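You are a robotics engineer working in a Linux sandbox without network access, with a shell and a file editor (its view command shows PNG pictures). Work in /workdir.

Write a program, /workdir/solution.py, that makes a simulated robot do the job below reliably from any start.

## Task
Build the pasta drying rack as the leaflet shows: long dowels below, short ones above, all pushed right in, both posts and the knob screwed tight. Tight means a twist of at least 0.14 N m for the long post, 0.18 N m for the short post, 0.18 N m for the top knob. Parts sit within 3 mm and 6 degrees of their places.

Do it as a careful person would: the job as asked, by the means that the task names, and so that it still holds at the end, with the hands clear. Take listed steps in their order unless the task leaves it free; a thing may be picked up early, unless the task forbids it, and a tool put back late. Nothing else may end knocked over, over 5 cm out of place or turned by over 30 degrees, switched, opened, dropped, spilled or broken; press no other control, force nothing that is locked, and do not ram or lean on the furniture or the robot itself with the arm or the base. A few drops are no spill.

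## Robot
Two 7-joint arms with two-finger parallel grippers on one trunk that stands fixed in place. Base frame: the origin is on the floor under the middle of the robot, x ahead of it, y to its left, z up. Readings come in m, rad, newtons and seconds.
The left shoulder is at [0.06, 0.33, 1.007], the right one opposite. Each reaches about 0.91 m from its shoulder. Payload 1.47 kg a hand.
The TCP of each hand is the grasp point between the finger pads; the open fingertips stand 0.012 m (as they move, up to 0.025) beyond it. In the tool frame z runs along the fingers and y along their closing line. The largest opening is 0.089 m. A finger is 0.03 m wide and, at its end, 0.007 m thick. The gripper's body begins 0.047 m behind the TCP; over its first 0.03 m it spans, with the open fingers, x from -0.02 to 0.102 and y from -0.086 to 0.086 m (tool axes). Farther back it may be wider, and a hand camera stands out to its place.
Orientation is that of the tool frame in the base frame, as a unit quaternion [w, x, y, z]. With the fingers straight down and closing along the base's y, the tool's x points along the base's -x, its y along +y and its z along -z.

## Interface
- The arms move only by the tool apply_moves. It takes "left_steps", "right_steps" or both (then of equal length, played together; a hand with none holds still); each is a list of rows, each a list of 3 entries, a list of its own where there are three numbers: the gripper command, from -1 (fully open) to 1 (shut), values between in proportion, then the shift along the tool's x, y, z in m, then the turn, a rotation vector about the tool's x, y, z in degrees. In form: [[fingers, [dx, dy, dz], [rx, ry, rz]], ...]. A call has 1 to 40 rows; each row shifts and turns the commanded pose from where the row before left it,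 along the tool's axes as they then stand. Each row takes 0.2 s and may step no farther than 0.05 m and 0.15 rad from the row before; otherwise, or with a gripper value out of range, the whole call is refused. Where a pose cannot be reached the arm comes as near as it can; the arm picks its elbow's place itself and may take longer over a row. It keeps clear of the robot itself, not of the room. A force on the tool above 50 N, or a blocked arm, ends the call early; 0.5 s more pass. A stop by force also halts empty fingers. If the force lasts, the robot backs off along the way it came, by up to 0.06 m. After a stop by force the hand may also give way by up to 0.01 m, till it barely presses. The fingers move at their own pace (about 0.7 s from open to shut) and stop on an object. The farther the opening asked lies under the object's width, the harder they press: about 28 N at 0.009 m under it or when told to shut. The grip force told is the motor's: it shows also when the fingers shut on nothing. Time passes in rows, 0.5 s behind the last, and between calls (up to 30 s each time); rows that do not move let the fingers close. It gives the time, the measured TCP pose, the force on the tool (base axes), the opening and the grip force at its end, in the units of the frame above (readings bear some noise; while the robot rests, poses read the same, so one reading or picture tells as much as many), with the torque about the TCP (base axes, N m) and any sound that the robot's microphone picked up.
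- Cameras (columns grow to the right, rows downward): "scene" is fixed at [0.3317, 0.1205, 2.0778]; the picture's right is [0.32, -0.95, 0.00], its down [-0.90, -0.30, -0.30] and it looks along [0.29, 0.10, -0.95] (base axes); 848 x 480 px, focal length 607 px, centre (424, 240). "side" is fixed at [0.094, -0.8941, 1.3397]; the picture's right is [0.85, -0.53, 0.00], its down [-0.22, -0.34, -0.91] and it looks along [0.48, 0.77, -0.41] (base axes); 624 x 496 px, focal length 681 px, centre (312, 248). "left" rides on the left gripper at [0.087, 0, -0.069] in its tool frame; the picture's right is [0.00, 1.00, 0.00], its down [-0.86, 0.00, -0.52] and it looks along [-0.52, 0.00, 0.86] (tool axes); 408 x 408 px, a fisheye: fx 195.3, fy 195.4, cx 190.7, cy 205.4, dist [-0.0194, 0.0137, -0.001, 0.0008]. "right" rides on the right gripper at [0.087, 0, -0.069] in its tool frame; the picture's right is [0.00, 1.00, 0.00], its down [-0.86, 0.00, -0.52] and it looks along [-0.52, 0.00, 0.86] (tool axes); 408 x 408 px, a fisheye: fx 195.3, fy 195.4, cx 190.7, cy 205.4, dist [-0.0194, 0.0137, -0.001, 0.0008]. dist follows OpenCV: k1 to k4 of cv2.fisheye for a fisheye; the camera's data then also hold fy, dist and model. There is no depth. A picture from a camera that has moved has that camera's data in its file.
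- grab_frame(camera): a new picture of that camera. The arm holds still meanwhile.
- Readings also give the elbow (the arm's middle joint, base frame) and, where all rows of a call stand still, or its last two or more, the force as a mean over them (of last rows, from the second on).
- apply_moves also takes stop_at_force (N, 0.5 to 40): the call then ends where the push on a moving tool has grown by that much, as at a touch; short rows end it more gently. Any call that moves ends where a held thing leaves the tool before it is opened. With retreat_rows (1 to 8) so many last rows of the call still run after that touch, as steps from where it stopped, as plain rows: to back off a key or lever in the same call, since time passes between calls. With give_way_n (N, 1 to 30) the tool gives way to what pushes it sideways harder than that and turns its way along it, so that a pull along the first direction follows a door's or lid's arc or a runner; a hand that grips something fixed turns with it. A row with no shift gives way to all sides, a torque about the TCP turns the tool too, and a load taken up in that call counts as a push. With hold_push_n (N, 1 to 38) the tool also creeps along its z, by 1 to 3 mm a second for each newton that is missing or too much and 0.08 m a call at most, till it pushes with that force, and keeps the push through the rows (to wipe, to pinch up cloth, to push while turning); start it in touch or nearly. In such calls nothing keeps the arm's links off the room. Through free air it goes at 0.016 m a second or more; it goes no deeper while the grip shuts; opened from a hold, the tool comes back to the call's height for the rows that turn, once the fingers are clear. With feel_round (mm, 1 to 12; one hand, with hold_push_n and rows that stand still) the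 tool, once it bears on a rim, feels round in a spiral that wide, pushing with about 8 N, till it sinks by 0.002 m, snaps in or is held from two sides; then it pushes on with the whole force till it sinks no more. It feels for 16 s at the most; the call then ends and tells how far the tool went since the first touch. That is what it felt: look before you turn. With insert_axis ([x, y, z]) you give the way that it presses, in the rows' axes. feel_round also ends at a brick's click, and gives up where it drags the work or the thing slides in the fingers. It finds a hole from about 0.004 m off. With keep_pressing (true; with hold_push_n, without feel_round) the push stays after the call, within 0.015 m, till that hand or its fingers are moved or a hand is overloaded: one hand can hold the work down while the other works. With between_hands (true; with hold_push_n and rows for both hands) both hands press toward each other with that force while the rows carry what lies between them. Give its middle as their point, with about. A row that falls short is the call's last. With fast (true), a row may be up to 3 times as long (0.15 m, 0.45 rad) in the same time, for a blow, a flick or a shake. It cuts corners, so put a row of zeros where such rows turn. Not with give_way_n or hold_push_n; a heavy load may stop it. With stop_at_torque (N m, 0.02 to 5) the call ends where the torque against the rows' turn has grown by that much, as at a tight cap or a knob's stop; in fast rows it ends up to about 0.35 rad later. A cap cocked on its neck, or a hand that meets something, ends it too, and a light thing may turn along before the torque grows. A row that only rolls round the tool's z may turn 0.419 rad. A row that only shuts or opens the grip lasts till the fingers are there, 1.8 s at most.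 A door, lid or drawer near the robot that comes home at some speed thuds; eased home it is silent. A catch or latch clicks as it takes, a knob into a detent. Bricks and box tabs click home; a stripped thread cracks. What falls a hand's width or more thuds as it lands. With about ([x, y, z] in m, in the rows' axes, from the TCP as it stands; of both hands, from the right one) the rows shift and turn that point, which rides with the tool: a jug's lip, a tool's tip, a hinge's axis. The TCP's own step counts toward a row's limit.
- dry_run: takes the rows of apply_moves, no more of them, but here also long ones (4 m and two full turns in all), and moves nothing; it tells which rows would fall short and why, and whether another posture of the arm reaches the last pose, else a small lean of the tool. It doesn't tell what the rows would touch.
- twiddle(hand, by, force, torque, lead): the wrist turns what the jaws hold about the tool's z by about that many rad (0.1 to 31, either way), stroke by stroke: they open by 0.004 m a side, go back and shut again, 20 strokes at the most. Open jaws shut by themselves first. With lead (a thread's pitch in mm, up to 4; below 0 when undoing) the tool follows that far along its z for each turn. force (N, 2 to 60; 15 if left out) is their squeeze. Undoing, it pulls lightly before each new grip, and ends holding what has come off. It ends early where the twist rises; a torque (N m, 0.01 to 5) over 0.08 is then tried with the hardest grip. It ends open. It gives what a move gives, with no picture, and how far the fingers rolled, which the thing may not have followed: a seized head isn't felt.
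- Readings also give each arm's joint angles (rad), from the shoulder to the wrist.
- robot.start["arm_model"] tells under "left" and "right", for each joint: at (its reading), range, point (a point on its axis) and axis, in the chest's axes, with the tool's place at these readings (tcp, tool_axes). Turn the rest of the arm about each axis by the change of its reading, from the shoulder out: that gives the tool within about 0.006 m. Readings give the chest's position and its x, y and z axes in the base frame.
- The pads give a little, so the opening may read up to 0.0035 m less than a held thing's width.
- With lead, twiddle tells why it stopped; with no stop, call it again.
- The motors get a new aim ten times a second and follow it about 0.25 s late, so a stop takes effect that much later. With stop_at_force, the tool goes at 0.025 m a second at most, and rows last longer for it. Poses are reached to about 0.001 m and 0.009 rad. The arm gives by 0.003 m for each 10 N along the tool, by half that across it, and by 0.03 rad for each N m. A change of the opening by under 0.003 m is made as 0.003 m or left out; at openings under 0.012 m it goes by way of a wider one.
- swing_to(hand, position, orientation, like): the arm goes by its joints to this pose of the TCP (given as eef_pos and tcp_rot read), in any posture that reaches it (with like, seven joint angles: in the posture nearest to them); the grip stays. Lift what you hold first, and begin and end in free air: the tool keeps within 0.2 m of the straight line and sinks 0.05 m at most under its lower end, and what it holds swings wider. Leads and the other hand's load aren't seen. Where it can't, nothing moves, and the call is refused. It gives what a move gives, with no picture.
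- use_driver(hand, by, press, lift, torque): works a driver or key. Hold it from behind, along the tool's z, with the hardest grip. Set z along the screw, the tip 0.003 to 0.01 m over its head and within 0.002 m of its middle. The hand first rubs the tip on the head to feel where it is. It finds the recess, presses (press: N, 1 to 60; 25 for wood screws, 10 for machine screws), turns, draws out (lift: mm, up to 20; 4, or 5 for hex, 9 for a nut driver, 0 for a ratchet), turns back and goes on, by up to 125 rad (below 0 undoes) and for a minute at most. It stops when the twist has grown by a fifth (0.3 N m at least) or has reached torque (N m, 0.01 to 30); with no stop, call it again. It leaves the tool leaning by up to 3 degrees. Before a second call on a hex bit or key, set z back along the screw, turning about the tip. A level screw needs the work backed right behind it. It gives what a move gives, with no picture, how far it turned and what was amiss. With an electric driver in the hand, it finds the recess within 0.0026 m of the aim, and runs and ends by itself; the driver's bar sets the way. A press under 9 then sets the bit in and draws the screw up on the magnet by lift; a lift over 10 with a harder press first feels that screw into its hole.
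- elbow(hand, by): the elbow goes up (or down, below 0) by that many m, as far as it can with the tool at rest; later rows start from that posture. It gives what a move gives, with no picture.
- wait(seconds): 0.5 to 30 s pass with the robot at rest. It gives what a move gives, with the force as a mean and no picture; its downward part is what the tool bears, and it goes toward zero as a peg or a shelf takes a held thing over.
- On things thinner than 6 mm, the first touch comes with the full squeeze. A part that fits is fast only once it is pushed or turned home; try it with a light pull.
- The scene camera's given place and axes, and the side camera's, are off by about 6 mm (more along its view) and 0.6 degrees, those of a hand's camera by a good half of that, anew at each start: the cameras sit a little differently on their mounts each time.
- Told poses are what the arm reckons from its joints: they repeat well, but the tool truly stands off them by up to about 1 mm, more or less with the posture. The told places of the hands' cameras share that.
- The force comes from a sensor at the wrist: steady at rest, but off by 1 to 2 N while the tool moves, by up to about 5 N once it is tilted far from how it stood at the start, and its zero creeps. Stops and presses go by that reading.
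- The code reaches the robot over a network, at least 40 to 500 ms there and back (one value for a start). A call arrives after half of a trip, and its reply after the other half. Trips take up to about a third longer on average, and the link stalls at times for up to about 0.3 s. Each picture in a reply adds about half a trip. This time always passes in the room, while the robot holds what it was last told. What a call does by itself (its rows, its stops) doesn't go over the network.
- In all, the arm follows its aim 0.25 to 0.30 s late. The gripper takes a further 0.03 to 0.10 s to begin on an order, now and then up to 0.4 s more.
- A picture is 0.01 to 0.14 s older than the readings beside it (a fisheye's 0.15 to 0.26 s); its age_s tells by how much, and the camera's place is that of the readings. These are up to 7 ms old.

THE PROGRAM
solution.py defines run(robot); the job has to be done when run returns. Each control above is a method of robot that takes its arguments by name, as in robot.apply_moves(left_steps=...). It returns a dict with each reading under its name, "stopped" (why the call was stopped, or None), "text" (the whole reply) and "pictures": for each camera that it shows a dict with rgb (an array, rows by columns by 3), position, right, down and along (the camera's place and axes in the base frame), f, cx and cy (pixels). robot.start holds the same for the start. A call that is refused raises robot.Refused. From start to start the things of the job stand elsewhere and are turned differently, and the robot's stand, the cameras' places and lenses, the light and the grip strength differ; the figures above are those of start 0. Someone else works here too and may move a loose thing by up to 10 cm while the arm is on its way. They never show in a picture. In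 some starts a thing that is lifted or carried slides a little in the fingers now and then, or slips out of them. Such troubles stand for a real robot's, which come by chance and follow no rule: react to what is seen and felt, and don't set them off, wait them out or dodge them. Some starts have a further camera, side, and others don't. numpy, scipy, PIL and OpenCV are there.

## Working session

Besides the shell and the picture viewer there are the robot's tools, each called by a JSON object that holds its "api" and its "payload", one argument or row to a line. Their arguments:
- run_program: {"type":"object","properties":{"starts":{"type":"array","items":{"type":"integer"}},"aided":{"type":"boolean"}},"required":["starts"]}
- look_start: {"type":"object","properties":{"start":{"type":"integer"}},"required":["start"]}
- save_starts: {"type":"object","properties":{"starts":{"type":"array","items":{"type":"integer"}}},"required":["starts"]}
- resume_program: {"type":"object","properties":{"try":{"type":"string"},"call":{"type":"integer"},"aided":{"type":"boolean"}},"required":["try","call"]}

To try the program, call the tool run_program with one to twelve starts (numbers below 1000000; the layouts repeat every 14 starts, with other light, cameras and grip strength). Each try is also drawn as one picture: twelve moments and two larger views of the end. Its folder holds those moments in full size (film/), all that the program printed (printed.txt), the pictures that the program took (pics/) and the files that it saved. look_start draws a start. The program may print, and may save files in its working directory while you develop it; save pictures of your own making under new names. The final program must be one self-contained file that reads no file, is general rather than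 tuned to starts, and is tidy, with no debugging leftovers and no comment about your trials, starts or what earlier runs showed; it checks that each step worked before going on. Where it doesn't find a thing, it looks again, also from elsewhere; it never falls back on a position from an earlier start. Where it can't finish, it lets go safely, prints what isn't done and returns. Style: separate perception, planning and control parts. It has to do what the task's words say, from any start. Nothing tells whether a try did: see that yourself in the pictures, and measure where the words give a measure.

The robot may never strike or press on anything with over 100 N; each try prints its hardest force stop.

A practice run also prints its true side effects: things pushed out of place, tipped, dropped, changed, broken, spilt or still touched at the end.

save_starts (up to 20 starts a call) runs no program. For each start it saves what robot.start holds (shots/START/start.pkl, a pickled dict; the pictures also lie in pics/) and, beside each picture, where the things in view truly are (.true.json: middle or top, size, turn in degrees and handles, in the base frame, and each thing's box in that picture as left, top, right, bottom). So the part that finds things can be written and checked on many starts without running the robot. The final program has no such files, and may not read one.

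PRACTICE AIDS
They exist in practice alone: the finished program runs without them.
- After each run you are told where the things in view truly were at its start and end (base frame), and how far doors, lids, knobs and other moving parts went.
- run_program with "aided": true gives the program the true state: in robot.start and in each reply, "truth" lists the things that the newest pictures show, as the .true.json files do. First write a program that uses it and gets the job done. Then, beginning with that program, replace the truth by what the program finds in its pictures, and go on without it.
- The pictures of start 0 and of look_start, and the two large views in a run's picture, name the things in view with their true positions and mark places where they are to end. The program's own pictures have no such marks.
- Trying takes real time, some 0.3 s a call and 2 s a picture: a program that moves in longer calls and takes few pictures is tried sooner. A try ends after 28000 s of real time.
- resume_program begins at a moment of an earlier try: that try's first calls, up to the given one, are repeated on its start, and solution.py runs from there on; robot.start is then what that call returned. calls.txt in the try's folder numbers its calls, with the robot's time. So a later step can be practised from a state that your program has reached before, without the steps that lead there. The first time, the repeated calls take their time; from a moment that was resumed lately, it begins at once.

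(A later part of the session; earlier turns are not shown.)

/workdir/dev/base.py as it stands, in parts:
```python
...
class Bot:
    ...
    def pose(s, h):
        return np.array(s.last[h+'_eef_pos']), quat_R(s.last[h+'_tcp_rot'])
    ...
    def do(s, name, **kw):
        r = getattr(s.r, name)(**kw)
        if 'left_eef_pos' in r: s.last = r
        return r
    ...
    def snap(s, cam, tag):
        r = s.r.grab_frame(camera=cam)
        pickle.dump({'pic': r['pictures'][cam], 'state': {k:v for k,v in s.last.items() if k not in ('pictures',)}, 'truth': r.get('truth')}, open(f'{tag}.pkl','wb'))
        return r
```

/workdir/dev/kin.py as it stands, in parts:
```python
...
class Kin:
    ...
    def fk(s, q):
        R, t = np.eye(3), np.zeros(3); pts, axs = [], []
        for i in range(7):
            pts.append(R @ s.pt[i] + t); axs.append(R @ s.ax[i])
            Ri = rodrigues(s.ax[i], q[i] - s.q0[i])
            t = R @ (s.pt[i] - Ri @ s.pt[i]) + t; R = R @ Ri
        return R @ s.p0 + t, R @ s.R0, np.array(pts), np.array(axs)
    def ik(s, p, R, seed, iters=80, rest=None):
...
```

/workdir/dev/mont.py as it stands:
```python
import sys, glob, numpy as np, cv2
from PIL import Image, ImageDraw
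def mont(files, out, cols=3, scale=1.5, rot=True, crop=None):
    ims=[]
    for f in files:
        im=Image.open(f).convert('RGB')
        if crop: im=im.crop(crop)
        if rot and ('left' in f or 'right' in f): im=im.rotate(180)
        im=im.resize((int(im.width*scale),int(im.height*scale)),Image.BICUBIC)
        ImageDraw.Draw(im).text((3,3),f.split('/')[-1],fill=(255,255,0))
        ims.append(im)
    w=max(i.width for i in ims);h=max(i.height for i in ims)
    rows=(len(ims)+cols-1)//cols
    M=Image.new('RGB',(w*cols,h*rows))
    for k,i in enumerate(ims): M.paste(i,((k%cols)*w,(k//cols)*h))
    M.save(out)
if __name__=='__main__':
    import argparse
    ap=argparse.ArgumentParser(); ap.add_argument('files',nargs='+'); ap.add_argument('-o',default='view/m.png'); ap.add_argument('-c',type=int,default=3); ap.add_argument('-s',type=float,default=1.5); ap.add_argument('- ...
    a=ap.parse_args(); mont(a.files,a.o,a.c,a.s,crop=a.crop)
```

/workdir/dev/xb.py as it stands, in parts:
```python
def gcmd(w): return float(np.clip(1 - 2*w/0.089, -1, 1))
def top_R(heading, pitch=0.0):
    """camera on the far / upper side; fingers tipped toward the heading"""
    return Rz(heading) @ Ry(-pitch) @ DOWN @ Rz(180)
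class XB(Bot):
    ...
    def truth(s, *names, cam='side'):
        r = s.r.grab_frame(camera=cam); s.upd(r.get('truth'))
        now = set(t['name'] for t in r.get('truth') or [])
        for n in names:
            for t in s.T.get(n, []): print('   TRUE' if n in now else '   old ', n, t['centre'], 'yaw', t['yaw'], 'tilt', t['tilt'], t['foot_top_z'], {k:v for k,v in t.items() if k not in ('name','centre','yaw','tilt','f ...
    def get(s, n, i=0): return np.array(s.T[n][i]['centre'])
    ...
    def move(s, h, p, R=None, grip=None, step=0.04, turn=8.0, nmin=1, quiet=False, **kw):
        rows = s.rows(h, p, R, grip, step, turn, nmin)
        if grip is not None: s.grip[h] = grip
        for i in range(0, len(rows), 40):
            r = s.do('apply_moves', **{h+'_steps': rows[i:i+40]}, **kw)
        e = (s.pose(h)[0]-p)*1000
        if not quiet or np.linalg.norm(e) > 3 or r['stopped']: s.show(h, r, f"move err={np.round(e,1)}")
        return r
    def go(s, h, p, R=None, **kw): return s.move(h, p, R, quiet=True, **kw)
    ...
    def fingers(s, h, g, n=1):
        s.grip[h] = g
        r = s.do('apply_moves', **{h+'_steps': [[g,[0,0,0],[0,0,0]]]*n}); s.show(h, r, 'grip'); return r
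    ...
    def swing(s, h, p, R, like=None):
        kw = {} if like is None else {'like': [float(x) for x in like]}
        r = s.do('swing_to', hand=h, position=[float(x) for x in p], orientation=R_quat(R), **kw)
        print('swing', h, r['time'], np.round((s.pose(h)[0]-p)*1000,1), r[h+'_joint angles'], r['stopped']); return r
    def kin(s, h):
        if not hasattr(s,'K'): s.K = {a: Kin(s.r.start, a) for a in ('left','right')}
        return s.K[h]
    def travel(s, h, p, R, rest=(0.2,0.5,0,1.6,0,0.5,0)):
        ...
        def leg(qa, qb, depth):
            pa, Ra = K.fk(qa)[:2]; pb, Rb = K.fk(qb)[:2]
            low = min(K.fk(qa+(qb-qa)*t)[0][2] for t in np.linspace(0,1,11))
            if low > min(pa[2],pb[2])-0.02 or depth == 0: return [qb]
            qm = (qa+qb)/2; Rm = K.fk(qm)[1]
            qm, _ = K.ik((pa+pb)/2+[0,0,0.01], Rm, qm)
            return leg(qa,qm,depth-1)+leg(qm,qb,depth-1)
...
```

{"api": "resume_program", "payload": {
  "try": "runs/009_start3",
  "call": 199,
  "aided": true
}}

```text
start 3: the program ran to its end; ended at 244 s after 8 calls; force stops 0; side effects: pr long0 is still touched; picture: runs/012_start3/film.png
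truly, at the start (base frame, m): drying rack foot middle [0.703, -0.012, 0.757], turned 43.0 degrees; hub middle [0.62, 0.205, 0.758], turned -88.0 degrees; long dowel middle [0.678, 0.272, 0.761], turned -88.0 degrees; long dowel middle [0.677, 0.312, 0.761], turned -88.0 degrees; long dowel middle [0.676, 0.352, 0.761], turned -88.0 degrees; long dowel middle [0.675, 0.392, 0.761], turned -88.0 degrees; hub middle [0.61, -0.205, 0.758], turned -90.0 degrees; short dowel middle [0.67, -0.27, 0.761], turned -90.0 degrees; short dowel middle [0.67, -0.31, 0.761], turned -90.0 degrees; short dowel middle [0.67, -0.35, 0.761], turned -90.0 degrees; short dowel middle [0.67, -0.39, 0.761], turned -90.0 degrees; long post middle [0.805, 0.216, 0.816], turned -88.0 degrees; short post middle [0.795, -0.21, 0.795], turned -90.0 degrees; top knob middle [0.705, -0.21, 0.763], turned -90.0 degrees; grey rack tray middle [0.695, -0.295, 0.749], turned -90.0 degrees; blue rack tray middle [0.702, 0.298, 0.749], turned -88.0 degrees
truly, at the end (base frame, m): drying rack foot middle [0.642, -0.018, 0.757], turned 29.0 degrees; hub middle [0.643, -0.018, 0.88], turned -89.0 degrees; long dowel middle [0.687, 0.279, 0.936], turned -89.0 degrees; long dowel middle [0.68, 0.32, 0.761], turned -89.0 degrees; long dowel middle [0.68, 0.36, 0.761], turned -89.0 degrees; long dowel middle [0.679, 0.4, 0.761], turned -89.0 degrees; hub middle [0.61, -0.205, 0.758], turned -90.0 degrees; short dowel middle [0.67, -0.27, 0.761], turned -90.0 degrees; short dowel middle [0.67, -0.31, 0.761], turned -90.0 degrees; short dowel middle [0.67, -0.35, 0.761], turned -90.0 degrees; short dowel middle [0.67, -0.39, 0.761], turned -90.0 degrees; long post middle [0.642, -0.018, 0.834], turned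 -103.0 degrees; short post middle [0.795, -0.21, 0.795], turned -90.0 degrees; top knob middle [0.705, -0.21, 0.763], turned -90.0 degrees; blue rack tray middle [0.706, 0.306, 0.749], turned -89.0 degrees; grey rack tray middle [0.695, -0.295, 0.749], turned -90.0 degrees
swing left 239.3 [ 0.2 -0.1 -0.4] [0.756, 0.534, -0.976, 1.827, -1.876, -0.417, 2.138] None
tiny like OK
swing left 240.4 [ 0.2 -0.4  0.4] [0.817, 0.56, -1.072, 1.772, -1.944, -0.49, 2.246] None
tiny OK
[ 0.5   0.24 -0.43  2.22 -0.03 -0.07  0.17]
unflip REFUSED it found no way there; nothing moved
target REFUSED it found no way there; nothing moved
target nolike REFUSED it found no way there; nothing moved
grip r t=242.3 p=[ 0.6415 -0.0184  0.8344] F=[-1.3, -0.4, 0.7] T=[-0.06, 0.05, -0.11] w=0.0598 gf=0.1 stop=None 
target, right off REFUSED it found no way there; nothing moved
```

```bash
cd /workdir; cat > dev/t_sw.py <<'EOF'
exec(open('dev/base.py').read()); exec(open('dev/kin.py').read()); exec(open('dev/xb.py').read())
np.set_printoptions(linewidth=200, suppress=True)
st=pickle.load(open('shots/3/start.pkl','rb'))
K=Kin(st,'left')
def path(q0,q1,K=K):
  q0=np.array(q0);q1=np.array(q1)
  for t in np.linspace(0,1,7):
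    p,R,pts,_=K.fk(q0+(q1-q0)*t); print(round(t,2),np.round(p,3),np.round(R[:,2],2),np.round(R[:,0],2), np.round(pts[5],2))
path([0.817,0.56,-1.072,1.772,-1.944,-0.49,2.246],[0.5,0.24,-0.43,2.22,-0.03,-0.07,0.17])
q0=np.array([0.613, 0.475, -0.778, 1.883, -1.822, -0.309, 2.012]); q1=np.array([-0.495,0.569,0.645,1.686,0.547,1.002,-1.814])
qm=(q0+q1)/2; qm,_=K.ik((K.fk(q0)[0]+K.fk(q1)[0])/2+[0,0,0.01],K.fk(qm)[1],qm); print(qm)
path(q0,qm)
print('right ok swing'); path([1.588,-0.75,-0.958,1.967,-0.595,1.651,-2.414],[-0.717,0.909,0.808,2.571,-0.684,-1.051,-0.56],Kin(st,'right'))
EOF
python3 dev/t_sw.py
```

```text
0.0 [0.681 0.278 0.951] [ 0.71  0.01 -0.71] [0.71 0.01 0.71] [0.54 0.34 1.16]
0.17 [0.701 0.251 0.963] [ 0.77 -0.06 -0.64] [0.64 0.02 0.77] [0.53 0.34 1.14]
0.33 [0.716 0.242 0.977] [ 0.81 -0.07 -0.59] [0.59 0.03 0.81] [0.52 0.33 1.12]
0.5 [0.723 0.248 0.985] [ 0.82 -0.04 -0.57] [0.57 0.04 0.82] [0.51 0.33 1.1 ]
0.67 [0.72  0.261 0.983] [ 0.81 -0.   -0.59] [0.59 0.04 0.81] [0.49 0.32 1.09]
0.83 [0.706 0.275 0.97 ] [ 0.77  0.02 -0.64] [0.64 0.03 0.77] [0.47 0.31 1.08]
1.0 [0.68  0.283 0.947] [ 0.7   0.01 -0.71] [0.71 0.01 0.7 ] [0.45 0.29 1.07]
[ 0.25442675  0.26268391 -0.01568934  1.99433735 -0.76227508  0.51666541  0.38228336]
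0.0 [0.681 0.277 0.912] [ 0.71  0.   -0.71] [0.71 0.01 0.71] [0.53 0.35 1.11]
0.17 [0.702 0.263 0.924] [ 0.75  0.04 -0.66] [ 0.66 -0.07  0.75] [0.53 0.33 1.1 ]
0.33 [0.713 0.256 0.934] [ 0.76  0.09 -0.64] [ 0.64 -0.15  0.75] [0.52 0.31 1.1 ]
0.5 [0.715 0.251 0.94 ] [ 0.75  0.15 -0.65] [ 0.66 -0.23  0.71] [0.52 0.29 1.1 ]
0.67 [0.708 0.245 0.94 ] [ 0.7   0.2  -0.69] [ 0.71 -0.32  0.63] [0.51 0.27 1.1 ]
0.83 [0.69  0.237 0.936] [ 0.62  0.22 -0.75] [ 0.76 -0.4   0.51] [0.5  0.25 1.11]
1.0 [0.662 0.223 0.928] [ 0.52  0.23 -0.83] [ 0.79 -0.49  0.36] [0.49 0.22 1.12]
right ok swing
0.0 [ 0.442 -0.265  1.086] [ 0. -0. -1.] [-1. -0. -0.] [ 0.39 -0.32  1.33]
0.17 [ 0.5   -0.216  1.115] [ 0.39 -0.09 -0.92] [-0.87  0.31 -0.39] [ 0.35 -0.25  1.32]
0.33 [ 0.556 -0.164  1.056] [ 0.55 -0.11 -0.83] [-0.7   0.47 -0.53] [ 0.37 -0.19  1.24]
0.5 [ 0.582 -0.134  0.929] [ 0.55  0.01 -0.84] [-0.63  0.67 -0.4 ] [ 0.41 -0.2   1.11]
0.67 [ 0.559 -0.113  0.814] [ 0.46  0.28 -0.84] [-0.5   0.87  0.02] [ 0.41 -0.24  0.98]
0.83 [ 0.528 -0.09   0.797] [ 0.47  0.61 -0.64] [-0.17  0.77  0.61] [ 0.37 -0.27  0.9 ]
1.0 [ 0.537 -0.123  0.891] [ 0.7   0.7  -0.18] [0.12 0.12 0.98] [ 0.33 -0.27  0.87]
```

```bash
cd /workdir; cat > dev/e10.py <<'EOF'
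def run(robot):
    b = XB(robot); L='left'; Rr='right'
    def attempt(tag, h, p, R, like=None):
        try: b.swing(h, p, R, like); print(tag, 'OK'); return True
        except robot.Refused as e: print(tag, 'REFUSED', e); return False
    p, R = b.pose(L); q = b.last['left_joint angles']
    K = b.kin(L); rest=[0.2,0.5,0,1.6,0,0.5,0]
    q1,e = K.ik(p+[0,0,0.04], R, rest); print(np.round(q1,2))
    if not attempt('unflip', L, p+[0,0,0.04], R, q1):
        for d in ([0,0,0.05],[0,0,0.1],[0,0,0.2],[-0.15,0,0.2]):
            attempt('shift %s'%d, L, p+d, R, b.last['left_joint angles'])
        p, R = b.pose(L); q = np.array(b.last['left_joint angles'])
        q1,e = K.ik(p, R, rest)
        for f in (1, 0.5, 0.25):
            qq = q+(q1-q)*f; pp, RR = K.fk(qq)[:2]
            if attempt('unflip high %s'%f, L, pp, RR, qq): break
        p, R = b.pose(L); q = np.array(b.last['left_joint angles'])
        for a in (90, 45, 20):
            qq = q.copy(); qq[6] -= np.radians(a); pp, RR = K.fk(qq)[:2]
            if attempt('roll %s'%a, L, pp, RR, qq): break
    R2 = top_R(-90,45); P = np.array([0.643,0.169,0.925])
    q1,e = K.ik(P, R2, rest)
    attempt('target', L, P, R2, q1)
EOF
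cat dev/base.py dev/kin.py dev/xb.py dev/e10.py > solution.py
```

```text
(no output)
```

{"api": "resume_program", "payload": {
  "try": "runs/009_start3",
  "call": 191,
  "aided": true
}}

```text
start 3: the program ran to its end; ended at 239 s after 10 calls; force stops 0; side effects: pr long0 is still touched; picture: runs/013_start3/film.png
truly, at the start (base frame, m): drying rack foot middle [0.703, -0.012, 0.757], turned 43.0 degrees; hub middle [0.62, 0.205, 0.758], turned -88.0 degrees; long dowel middle [0.678, 0.272, 0.761], turned -88.0 degrees; long dowel middle [0.677, 0.312, 0.761], turned -88.0 degrees; long dowel middle [0.676, 0.352, 0.761], turned -88.0 degrees; long dowel middle [0.675, 0.392, 0.761], turned -88.0 degrees; hub middle [0.61, -0.205, 0.758], turned -90.0 degrees; short dowel middle [0.67, -0.27, 0.761], turned -90.0 degrees; short dowel middle [0.67, -0.31, 0.761], turned -90.0 degrees; short dowel middle [0.67, -0.35, 0.761], turned -90.0 degrees; short dowel middle [0.67, -0.39, 0.761], turned -90.0 degrees; long post middle [0.805, 0.216, 0.816], turned -88.0 degrees; short post middle [0.795, -0.21, 0.795], turned -90.0 degrees; top knob middle [0.705, -0.21, 0.763], turned -90.0 degrees; grey rack tray middle [0.695, -0.295, 0.749], turned -90.0 degrees; blue rack tray middle [0.702, 0.298, 0.749], turned -88.0 degrees
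truly, at the end (base frame, m): drying rack foot middle [0.642, -0.018, 0.757], turned 29.0 degrees; hub middle [0.643, -0.017, 0.88], turned -89.0 degrees; long dowel middle [0.674, 0.44, 0.991], turned -97.0 degrees; long dowel middle [0.68, 0.32, 0.761], turned -89.0 degrees; long dowel middle [0.68, 0.36, 0.761], turned -89.0 degrees; long dowel middle [0.679, 0.4, 0.761], turned -89.0 degrees; hub middle [0.61, -0.205, 0.758], turned -90.0 degrees; short dowel middle [0.67, -0.27, 0.761], turned -90.0 degrees; short dowel middle [0.67, -0.31, 0.761], turned -90.0 degrees; short dowel middle [0.67, -0.35, 0.761], turned -90.0 degrees; short dowel middle [0.67, -0.39, 0.761], turned -90.0 degrees; long post middle [0.642, -0.018, 0.834], turned -103.0 degrees; short post middle [0.795, -0.21, 0.795], turned -90.0 degrees; top knob middle [0.705, -0.21, 0.763], turned -90.0 degrees; blue rack tray middle [0.706, 0.306, 0.749], turned -89.0 degrees; juice glass middle [0.6, 0.8, 0.945], turned -90.0 degrees
[ 0.51  0.23 -0.43  2.22 -0.03 -0.07  0.18]
unflip REFUSED it found no way there; nothing moved
swing left 228.7 [0.8 0.  0.3] [0.843, 0.576, -1.119, 1.745, -1.963, -0.527, 2.286] None
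shift [0, 0, 0.05] OK
swing left 229.8 [0.6 0.2 0.1] [0.897, 0.621, -1.258, 1.607, -2.053, -0.682, 2.447] None
shift [0, 0, 0.1] OK
swing left 231.2 [0.  0.9 0.4] [0.81, 0.689, -1.389, 1.244, -2.119, -0.993, 2.669] None
shift [0, 0, 0.2] OK
swing left 233.4 [ 0.2 -0.1  0.5] [1.237, 1.15, -2.232, 2.018, -1.607, -1.466, 2.19] None
shift [-0.15, 0, 0.2] OK
unflip high 1 REFUSED it found no way there; nothing moved
swing left 236.2 [-0.   0.3 -0.2] [0.586, 0.281, -1.004, 2.258, -0.813, -0.503, 1.141] None
unflip high 0.5 OK
roll 90 REFUSED it found no way there; nothing moved
swing left 238.4 [0.3 0.3 0.1] [0.552, 0.269, -0.962, 2.265, -0.782, -0.497, 0.318] None
roll 45 OK
target REFUSED it found no way there; nothing moved
```

```bash
cd /workdir
python3 - <<'EOF'
s=open('/workdir/dev/xb.py').read()
s=s.replace("if low > min(pa[2],pb[2])-0.02 or depth == 0: return [qb]","if (low > min(pa[2],pb[2])-0.02 and np.abs(qb-qa).max()<1.15) or depth == 0: return [qb]").replace("q1, 2)","q1, 3)")
open('/workdir/dev/xb.py','w').write(s)
EOF
cat dev/base.py dev/kin.py dev/xb.py dev/e9.py > solution.py
```

```text
(no output)
```

{"api": "resume_program", "payload": {
  "try": "runs/009_start3",
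  "call": 199,
  "aided": true
}}

```text
start 3: the program ran to its end; ended at 273 s after 38 calls; force stops 0; side effects: pr long post is still touched; pr long0 is still touched; picture: runs/014_start3/film.png
truly, at the start (base frame, m): drying rack foot middle [0.703, -0.012, 0.757], turned 43.0 degrees; hub middle [0.62, 0.205, 0.758], turned -88.0 degrees; long dowel middle [0.678, 0.272, 0.761], turned -88.0 degrees; long dowel middle [0.677, 0.312, 0.761], turned -88.0 degrees; long dowel middle [0.676, 0.352, 0.761], turned -88.0 degrees; long dowel middle [0.675, 0.392, 0.761], turned -88.0 degrees; hub middle [0.61, -0.205, 0.758], turned -90.0 degrees; short dowel middle [0.67, -0.27, 0.761], turned -90.0 degrees; short dowel middle [0.67, -0.31, 0.761], turned -90.0 degrees; short dowel middle [0.67, -0.35, 0.761], turned -90.0 degrees; short dowel middle [0.67, -0.39, 0.761], turned -90.0 degrees; long post middle [0.805, 0.216, 0.816], turned -88.0 degrees; short post middle [0.795, -0.21, 0.795], turned -90.0 degrees; top knob middle [0.705, -0.21, 0.763], turned -90.0 degrees; grey rack tray middle [0.695, -0.295, 0.749], turned -90.0 degrees; blue rack tray middle [0.702, 0.298, 0.749], turned -88.0 degrees
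truly, at the end (base frame, m): drying rack foot middle [0.647, -0.027, 0.76], turned 27.0 degrees; hub middle [0.649, -0.034, 0.883], turned -97.0 degrees; long dowel middle [0.651, 0.064, 0.88], turned -179.0 degrees; long dowel middle [0.68, 0.32, 0.761], turned -89.0 degrees; long dowel middle [0.68, 0.36, 0.761], turned -89.0 degrees; long dowel middle [0.679, 0.4, 0.761], turned -89.0 degrees; hub middle [0.61, -0.205, 0.758], turned -90.0 degrees; short dowel middle [0.67, -0.27, 0.761], turned -90.0 degrees; short dowel middle [0.67, -0.31, 0.761], turned -90.0 degrees; short dowel middle [0.67, -0.35, 0.761], turned -90.0 degrees; short dowel middle [0.67, -0.39, 0.761], turned -90.0 degrees; long post middle [0.648, -0.031, 0.837], turned -104.0 degrees; short post middle [0.795, -0.21, 0.795], turned -90.0 degrees; top knob middle [0.705, -0.21, 0.763], turned -90.0 degrees; grey rack tray middle [0.695, -0.295, 0.749], turned -90.0 degrees; blue rack tray middle [0.706, 0.306, 0.749], turned -89.0 degrees
 0.104, 0.88], 180.0, 90), ([0.643, -0.018, 0.88], -89.0, 0)]
move err=[0.3 0.1 0.3] l t=250.4 p=[0.6433 0.0979 0.8954] F=[0.3, 0.4, -0.3] T=[0.01, -0.04, -0.1] w=0.0101 gf=28.1 stop=None 
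0 L [0.6425, 0.0948, 0.8954] [0.4, 0.2, -0.1] R [0.6412, -0.0178, 0.834] [-2.3, -0.4, 0.9]  
1 L [0.6435, 0.0918, 0.8952] [0.3, 0.3, -0.3] R [0.6411, -0.0178, 0.834] [-2.6, -0.2, 1.0]  
2 L [0.6431, 0.0884, 0.8955] [0.3, 0.1, -0.2] R [0.6412, -0.0178, 0.834] [-2.3, 0.0, 0.9]  
3 L [0.6432, 0.0864, 0.8956] [-0.3, 2.3, 0.6] R [0.6413, -0.0181, 0.8342] [-1.4, -0.7, 0.8]  
[([0.643, 0.081, 0.88], 180.0, 90), ([0.643, -0.019, 0.88], -90.0, 0)]
4 L [0.6437, 0.0859, 0.896] [-0.4, 5.6, 1.0] R [0.6415, -0.0188, 0.8344] [-1.0, -2.3, 0.8]  
5 L [0.6442, 0.0842, 0.896] [-0.6, 7.7, 2.3] R [0.6417, -0.0194, 0.8347] [-0.9, -3.2, 2.6]  
6 L [0.6448, 0.0832, 0.8964] [-1.3, 10.0, 2.6] R [0.642, -0.0201, 0.8348] [-0.4, -5.2, 1.8]  
7 L [0.6457, 0.0819, 0.8967] [-1.8, 11.6, 2.8] R [0.6426, -0.0209, 0.8352] [0.2, -6.0, 2.0]  
[([0.646, 0.076, 0.881], 180.0, 90), ([0.645, -0.023, 0.881], -92.0, 1)]
8 L [0.646, 0.0806, 0.8964] [-1.0, 13.0, 2.5] R [0.6428, -0.022, 0.8353] [-0.6, -7.3, 3.0]  
9 L [0.6469, 0.0792, 0.8964] [-1.5, 14.6, 2.4] R [0.6435, -0.0233, 0.8356] [-0.4, -9.0, 3.3]  
10 L [0.6474, 0.0777, 0.8961] [-1.4, 16.3, 2.5] R [0.6441, -0.0241, 0.8357] [-0.4, -10.4, 4.0]  
11 L [0.6482, 0.0764, 0.8955] [-0.9, 17.7, 2.1] R [0.6438, -0.0248, 0.836] [-0.8, -11.6, 4.6]  
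[([0.648, 0.071, 0.88], -180.0, 93), ([0.646, -0.027, 0.882], -97.0, 2)]
12 L [0.6485, 0.0751, 0.8959] [-1.0, 19.7, 2.0] R [0.6442, -0.0256, 0.8365] [-1.5, -13.3, 5.7]  
13 L [0.6489, 0.0735, 0.895] [-1.4, 21.3, 2.4] R [0.6444, -0.0266, 0.8365] [-0.9, -14.4, 5.6]  
14 L [0.6494, 0.0722, 0.8952] [-1.2, 22.8, 2.3] R [0.6451, -0.028, 0.8366] [-1.0, -15.4, 6.1]  
15 L [0.6501, 0.0709, 0.8955] [-1.9, 24.9, 3.2] R [0.6457, -0.0287, 0.8368] [-0.3, -16.8, 6.3]  
[([0.65, 0.066, 0.88], -180.0, 93), ([0.648, -0.032, 0.883], -97.0, 3)]
16 L [0.6509, 0.069, 0.8954] [-1.9, 25.9, 3.0] R [0.6461, -0.0298, 0.8369] [0.0, -18.1, 6.2]  
17 L [0.6494, 0.0637, 0.8946] [-1.3, 22.9, 1.9] R [0.6457, -0.0295, 0.8367] [-0.5, -17.8, 6.8]  
18 L [0.6504, 0.0628, 0.8951] [-1.8, 25.9, 2.9] R [0.6461, -0.0301, 0.837] [-0.5, -18.7, 7.1]  
19 L [0.6507, 0.0615, 0.8953] [-2.1, 28.2, 4.1] R [0.6465, -0.0308, 0.8371] [0.3, -19.6, 7.2]  
[([0.651, 0.064, 0.88], -179.0, 94), ([0.649, -0.034, 0.883], -97.0, 3)]
[-0.272, 0.663, 0.641, 1.656, 0.517, 0.785, -1.682]
```

```bash
cd /workdir; D=$(ls -d runs/* | tail -1); head -18 $D/printed.txt | cut -c1-200
```

```text
True
[-0.495  0.569  0.645  1.686  0.547  1.002 -1.814] 4.4358041913694374e-16
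ik [-0.49  0.57  0.65  1.69  0.55  1.   -1.81] 0.0
swing left 239.9 [-0.4  0.4 -0.3] [0.492, 0.269, -0.436, 2.065, -1.569, 0.127, 1.457] None
swing left 242.0 [-0.2  0.2  0.4] [0.276, 0.262, -0.04, 1.995, -0.744, 0.515, 0.372] None
swing left 244.2 [0.1 0.3 0.4] [-0.072, 0.396, 0.33, 1.674, -0.101, 0.946, -0.668] None
swing left 246.5 [-0.1  0.3  0.5] [-0.497, 0.567, 0.648, 1.689, 0.55, 0.998, -1.819] None
move err=[0.2 0.8 0.4] l t=248.8 p=[0.6432 0.1096 0.8955] F=[0.2, 0.4, -0.2] T=[0.01, -0.05, -0.1] w=0.0101 gf=27.9 stop=None 
[([0.643, 0.104, 0.88], 180.0, 90), ([0.643, -0.018, 0.88], -89.0, 0)]
move err=[0.3 0.1 0.3] l t=250.4 p=[0.6433 0.0979 0.8954] F=[0.3, 0.4, -0.3] T=[0.01, -0.04, -0.1] w=0.0101 gf=28.1 stop=None 
0 L [0.6425, 0.0948, 0.8954] [0.4, 0.2, -0.1] R [0.6412, -0.0178, 0.834] [-2.3, -0.4, 0.9]  
1 L [0.6435, 0.0918, 0.8952] [0.3, 0.3, -0.3] R [0.6411, -0.0178, 0.834] [-2.6, -0.2, 1.0]  
2 L [0.6431, 0.0884, 0.8955] [0.3, 0.1, -0.2] R [0.6412, -0.0178, 0.834] [-2.3, 0.0, 0.9]  
3 L [0.6432, 0.0864, 0.8956] [-0.3, 2.3, 0.6] R [0.6413, -0.0181, 0.8342] [-1.4, -0.7, 0.8]  
[([0.643, 0.081, 0.88], 180.0, 90), ([0.643, -0.019, 0.88], -90.0, 0)]
4 L [0.6437, 0.0859, 0.896] [-0.4, 5.6, 1.0] R [0.6415, -0.0188, 0.8344] [-1.0, -2.3, 0.8]  
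5 L [0.6442, 0.0842, 0.896] [-0.6, 7.7, 2.3] R [0.6417, -0.0194, 0.8347] [-0.9, -3.2, 2.6]  
6 L [0.6448, 0.0832, 0.8964] [-1.3, 10.0, 2.6] R [0.642, -0.0201, 0.8348] [-0.4, -5.2, 1.8]  
```

```bash
cd /workdir
cat >> dev/xb.py <<'EOF'
    def both(s, dL, dR, n=1, **kw):
        """d = (shift base, rotvec base deg)"""
        a = {}
        for h, d in (('left', dL), ('right', dR)):
            R = s.pose(h)[1]
            a[h+'_steps'] = [[s.grip[h], (R.T@np.array(d[0])/n).tolist(), (R.T@np.array(d[1])/n).tolist()]]*n
        return s.do('apply_moves', **a, **kw)
    def err(s, h, p, R):
        p1, R1 = s.pose(h); return p-p1, np.degrees(Rot.from_matrix(R@R1.T).as_rotvec())
    def high(s):
        s.truth(); T = s.T.get('long dowel',[])+s.T.get('short dowel',[])+s.T['hub']
        print('   ', [(t['name'][:5],t['centre'],t['yaw'],t['tilt']) for t in T if t['centre'][2]>0.8])
def extra(r): return [l for l in r['text'].split('\n') if not l.startswith(('left_','right_','time','chest','left joints','right joints'))] or ''
EOF
cat > dev/e11.py <<'EOF'
def run(robot):
    b = XB(robot); L='left'; Rr='right'
    foot = np.array([0.642,-0.018]); zg = np.array([-0.0053,0.0007,0.0151])
    RH = top_R(45,45); PH = np.array([foot[0]-0.005,foot[1]-0.005,0.8945])
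    b.travel(Rr, [0.5,-0.15,1.03], RH)
    b.go(Rr, PH+[0,0,0.06], RH, grip=gcmd(0.08)); b.snap(Rr,'g0'); b.move(Rr, PH, RH, step=0.02); b.fingers(Rr,1); b.snap(Rr,'g1'); b.high()
    foot = [t['centre'] for t in b.T['hub'] if t['centre'][2]>0.8][0]
    R = top_R(-90,45)
    tipd = 0.0775 - zg[0]
    P = np.array([foot[0], foot[1]+0.029+tipd+0.015, 0.880+zg[2]])
    b.travel(L, P+[0,0.06,0.03], R)
    b.go(L, P, R); b.move(L, P, R); b.snap(L,'g2'); b.high()
    b.move(L, P-[0,0.021,0], R, step=0.003); b.snap(L,'g3')
    PH, RH = b.pose(Rr)
    for k in range(12):
        eL, rL = b.err(L, P, R); eR, rR = b.err(Rr, PH, RH)
        eL[1] = -0.003
        r = b.both((eL, rL*0.7), (eR, rR*0.7))
        print(k, 'L', r['left_eef_pos'], r['left_contact_force'], 'R', r['right_eef_pos'], r['right_contact_force'], r['stopped'] or '', extra(r))
        if k%3==2: b.high()
    b.snap(L,'g4')
EOF
cat dev/base.py dev/kin.py dev/xb.py dev/e11.py > solution.py
```

```text
(no output)
```

{"api": "resume_program", "payload": {
  "try": "runs/009_start3",
  "call": 191,
  "aided": true
}}

```text
start 3: the program ran to its end; ended at 265 s after 35 calls; force stops 0; side effects: pr hub0 is still touched; pr long0 is still touched; picture: runs/015_start3/film.png
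truly, at the start (base frame, m): drying rack foot middle [0.703, -0.012, 0.757], turned 43.0 degrees; hub middle [0.62, 0.205, 0.758], turned -88.0 degrees; long dowel middle [0.678, 0.272, 0.761], turned -88.0 degrees; long dowel middle [0.677, 0.312, 0.761], turned -88.0 degrees; long dowel middle [0.676, 0.352, 0.761], turned -88.0 degrees; long dowel middle [0.675, 0.392, 0.761], turned -88.0 degrees; hub middle [0.61, -0.205, 0.758], turned -90.0 degrees; short dowel middle [0.67, -0.27, 0.761], turned -90.0 degrees; short dowel middle [0.67, -0.31, 0.761], turned -90.0 degrees; short dowel middle [0.67, -0.35, 0.761], turned -90.0 degrees; short dowel middle [0.67, -0.39, 0.761], turned -90.0 degrees; long post middle [0.805, 0.216, 0.816], turned -88.0 degrees; short post middle [0.795, -0.21, 0.795], turned -90.0 degrees; top knob middle [0.705, -0.21, 0.763], turned -90.0 degrees; grey rack tray middle [0.695, -0.295, 0.749], turned -90.0 degrees; blue rack tray middle [0.702, 0.298, 0.749], turned -88.0 degrees
truly, at the end (base frame, m): drying rack foot middle [0.643, -0.019, 0.757], turned 28.0 degrees; hub middle [0.643, -0.02, 0.88], turned -91.0 degrees; long dowel middle [0.644, 0.068, 0.881], turned 180.0 degrees; long dowel middle [0.68, 0.32, 0.761], turned -89.0 degrees; long dowel middle [0.68, 0.36, 0.761], turned -89.0 degrees; long dowel middle [0.679, 0.4, 0.761], turned -89.0 degrees; hub middle [0.61, -0.205, 0.758], turned -90.0 degrees; short dowel middle [0.67, -0.27, 0.761], turned -90.0 degrees; short dowel middle [0.67, -0.31, 0.761], turned -90.0 degrees; short dowel middle [0.67, -0.35, 0.761], turned -90.0 degrees; short dowel middle [0.67, -0.39, 0.761], turned -90.0 degrees; long post middle [0.643, -0.019, 0.834], turned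 -103.0 degrees; short post middle [0.795, -0.21, 0.795], turned -90.0 degrees; top knob middle [0.705, -0.21, 0.763], turned -90.0 degrees; blue rack tray middle [0.706, 0.306, 0.749], turned -89.0 degrees; grey rack tray middle [0.695, -0.295, 0.749], turned -90.0 degrees
0.0, -0.03] w=0.0801 gf=0.1 stop=None 
grip r t=236.4 p=[ 0.6369 -0.0225  0.8945] F=[-1.0, 0.2, 0.4] T=[-0.01, -0.07, -0.06] w=0.056 gf=27.3 stop=None 
    [('long ', [0.687, 0.279, 0.896], -89.0, 90), ('hub', [0.643, -0.018, 0.88], -91.0, 0)]
ik [-0.49  0.57  0.64  1.69  0.55  1.   -1.81] 0.0
swing left 238.8 [-0.4  0.1 -0.1] [0.494, 0.269, -0.438, 2.063, -1.576, 0.129, 1.468] None
swing left 241.0 [ 0.3 -0.3  0.1] [0.269, 0.264, -0.033, 1.995, -0.754, 0.511, 0.38] None
swing left 243.3 [-0.  -0.2  0.7] [-0.075, 0.394, 0.332, 1.676, -0.101, 0.944, -0.672] None
swing left 245.6 [-0.2  0.   0.5] [-0.501, 0.567, 0.649, 1.689, 0.552, 1.0, -1.819] None
move err=[ 0.2 -0.6  0.4] l t=247.8 p=[0.6432 0.1082 0.8955] F=[0.5, 0.3, -0.1] T=[0.03, -0.02, -0.13] w=0.0101 gf=28.0 stop=None 
    [('long ', [0.643, 0.103, 0.88], 180.0, 90), ('hub', [0.643, -0.018, 0.88], -91.0, 0)]
move err=[0.2 0.5 0.1] l t=250.7 p=[0.6432 0.0883 0.8952] F=[0.1, 0.0, -0.2] T=[0.05, -0.05, -0.09] w=0.0101 gf=27.9 stop=None 
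0 L [0.6434, 0.0869, 0.8954] [-0.9, 2.8, 1.8] R [0.6372, -0.0229, 0.8946] [-0.8, 0.1, 0.9]  
1 L [0.6435, 0.086, 0.8957] [-1.1, 5.7, 2.3] R [0.6377, -0.0237, 0.8952] [0.5, -1.7, 1.3]  
2 L [0.644, 0.0861, 0.8953] [-1.5, 8.9, 3.4] R [0.6377, -0.0235, 0.8951] [0.1, -3.7, 2.9]  
    [('long ', [0.644, 0.08, 0.88], 180.0, 91), ('hub', [0.643, -0.019, 0.881], -91.0, 0)]
3 L [0.644, 0.0851, 0.8945] [-1.7, 11.3, 2.3] R [0.638, -0.0241, 0.8953] [1.6, -5.0, 4.1]  
4 L [0.6439, 0.0844, 0.8949] [-1.1, 13.8, 2.3] R [0.6377, -0.0246, 0.8956] [1.7, -7.5, 5.1]  
5 L [0.6442, 0.084, 0.8949] [-1.3, 16.0, 2.3] R [0.6381, -0.025, 0.8956] [1.9, -9.3, 6.1]  
    [('long ', [0.644, 0.079, 0.879], -180.0, 92), ('hub', [0.644, -0.021, 0.881], -91.0, 0)]
6 L [0.6441, 0.0839, 0.8942] [-0.7, 19.0, 1.2] R [0.6381, -0.0248, 0.8955] [1.9, -11.9, 6.7]  
7 L [0.6428, 0.0813, 0.8938] [-0.1, 19.4, -0.6] R [0.6373, -0.024, 0.8948] [1.2, -13.0, 7.8]  
8 L [0.6431, 0.079, 0.8936] [-0.2, 19.7, -2.3] R [0.6371, -0.0232, 0.8947] [0.5, -14.1, 8.4]  
    [('long ', [0.643, 0.073, 0.878], -180.0, 92), ('hub', [0.642, -0.019, 0.88], -91.0, 0)]
9 L [0.643, 0.077, 0.8948] [0.0, 20.5, -2.8] R [0.6371, -0.0234, 0.8947] [0.4, -14.7, 8.7]  
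10 L [0.6431, 0.0744, 0.8955] [0.3, 20.5, -2.3] R [0.6368, -0.0232, 0.8946] [0.1, -15.4, 9.6]  
11 L [0.644, 0.0735, 0.8959] [0.0, 23.4, -0.8] R [0.6376, -0.024, 0.8945] [-0.1, -17.5, 8.8]  
    [('long ', [0.644, 0.068, 0.881], 180.0, 90), ('hub', [0.643, -0.02, 0.88], -91.0, 0)]
```

```bash
cd /workdir; D=$(ls -d runs/* | tail -1); head -18 $D/printed.txt | cut -c1-200; python3 dev/mont.py $(ls $D/pics/*left.png $D/pics/*right.png | sort | tail -5) $(ls $D/pics/*side.png | tail -1) -s 1.1
```

```text
ik [ 0.79 -0.45 -0.43  2.56  0.49  0.3  -0.87] 0.0
swing right 228.6 [ 0.2 -0.5 -0. ] [1.157, -0.607, -0.866, 2.227, -0.072, 1.025, -1.838] None
swing right 230.7 [-0.2 -0.4 -0.1] [0.787, -0.447, -0.429, 2.564, 0.489, 0.302, -0.869] None
move err=[0.4 0.2 0.2] r t=234.6 p=[ 0.6374 -0.0228  0.8947] F=[-0.6, -0.2, 0.6] T=[-0.03, 0.0, -0.03] w=0.0801 gf=0.1 stop=None 
grip r t=236.4 p=[ 0.6369 -0.0225  0.8945] F=[-1.0, 0.2, 0.4] T=[-0.01, -0.07, -0.06] w=0.056 gf=27.3 stop=None 
    [('long ', [0.687, 0.279, 0.896], -89.0, 90), ('hub', [0.643, -0.018, 0.88], -91.0, 0)]
ik [-0.49  0.57  0.64  1.69  0.55  1.   -1.81] 0.0
swing left 238.8 [-0.4  0.1 -0.1] [0.494, 0.269, -0.438, 2.063, -1.576, 0.129, 1.468] None
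swing left 241.0 [ 0.3 -0.3  0.1] [0.269, 0.264, -0.033, 1.995, -0.754, 0.511, 0.38] None
swing left 243.3 [-0.  -0.2  0.7] [-0.075, 0.394, 0.332, 1.676, -0.101, 0.944, -0.672] None
swing left 245.6 [-0.2  0.   0.5] [-0.501, 0.567, 0.649, 1.689, 0.552, 1.0, -1.819] None
move err=[ 0.2 -0.6  0.4] l t=247.8 p=[0.6432 0.1082 0.8955] F=[0.5, 0.3, -0.1] T=[0.03, -0.02, -0.13] w=0.0101 gf=28.0 stop=None 
    [('long ', [0.643, 0.103, 0.88], 180.0, 90), ('hub', [0.643, -0.018, 0.88], -91.0, 0)]
move err=[0.2 0.5 0.1] l t=250.7 p=[0.6432 0.0883 0.8952] F=[0.1, 0.0, -0.2] T=[0.05, -0.05, -0.09] w=0.0101 gf=27.9 stop=None 
0 L [0.6434, 0.0869, 0.8954] [-0.9, 2.8, 1.8] R [0.6372, -0.0229, 0.8946] [-0.8, 0.1, 0.9]  
1 L [0.6435, 0.086, 0.8957] [-1.1, 5.7, 2.3] R [0.6377, -0.0237, 0.8952] [0.5, -1.7, 1.3]  
2 L [0.644, 0.0861, 0.8953] [-1.5, 8.9, 3.4] R [0.6377, -0.0235, 0.8951] [0.1, -3.7, 2.9]  
    [('long ', [0.644, 0.08, 0.88], 180.0, 91), ('hub', [0.643, -0.019, 0.881], -91.0, 0)]
```

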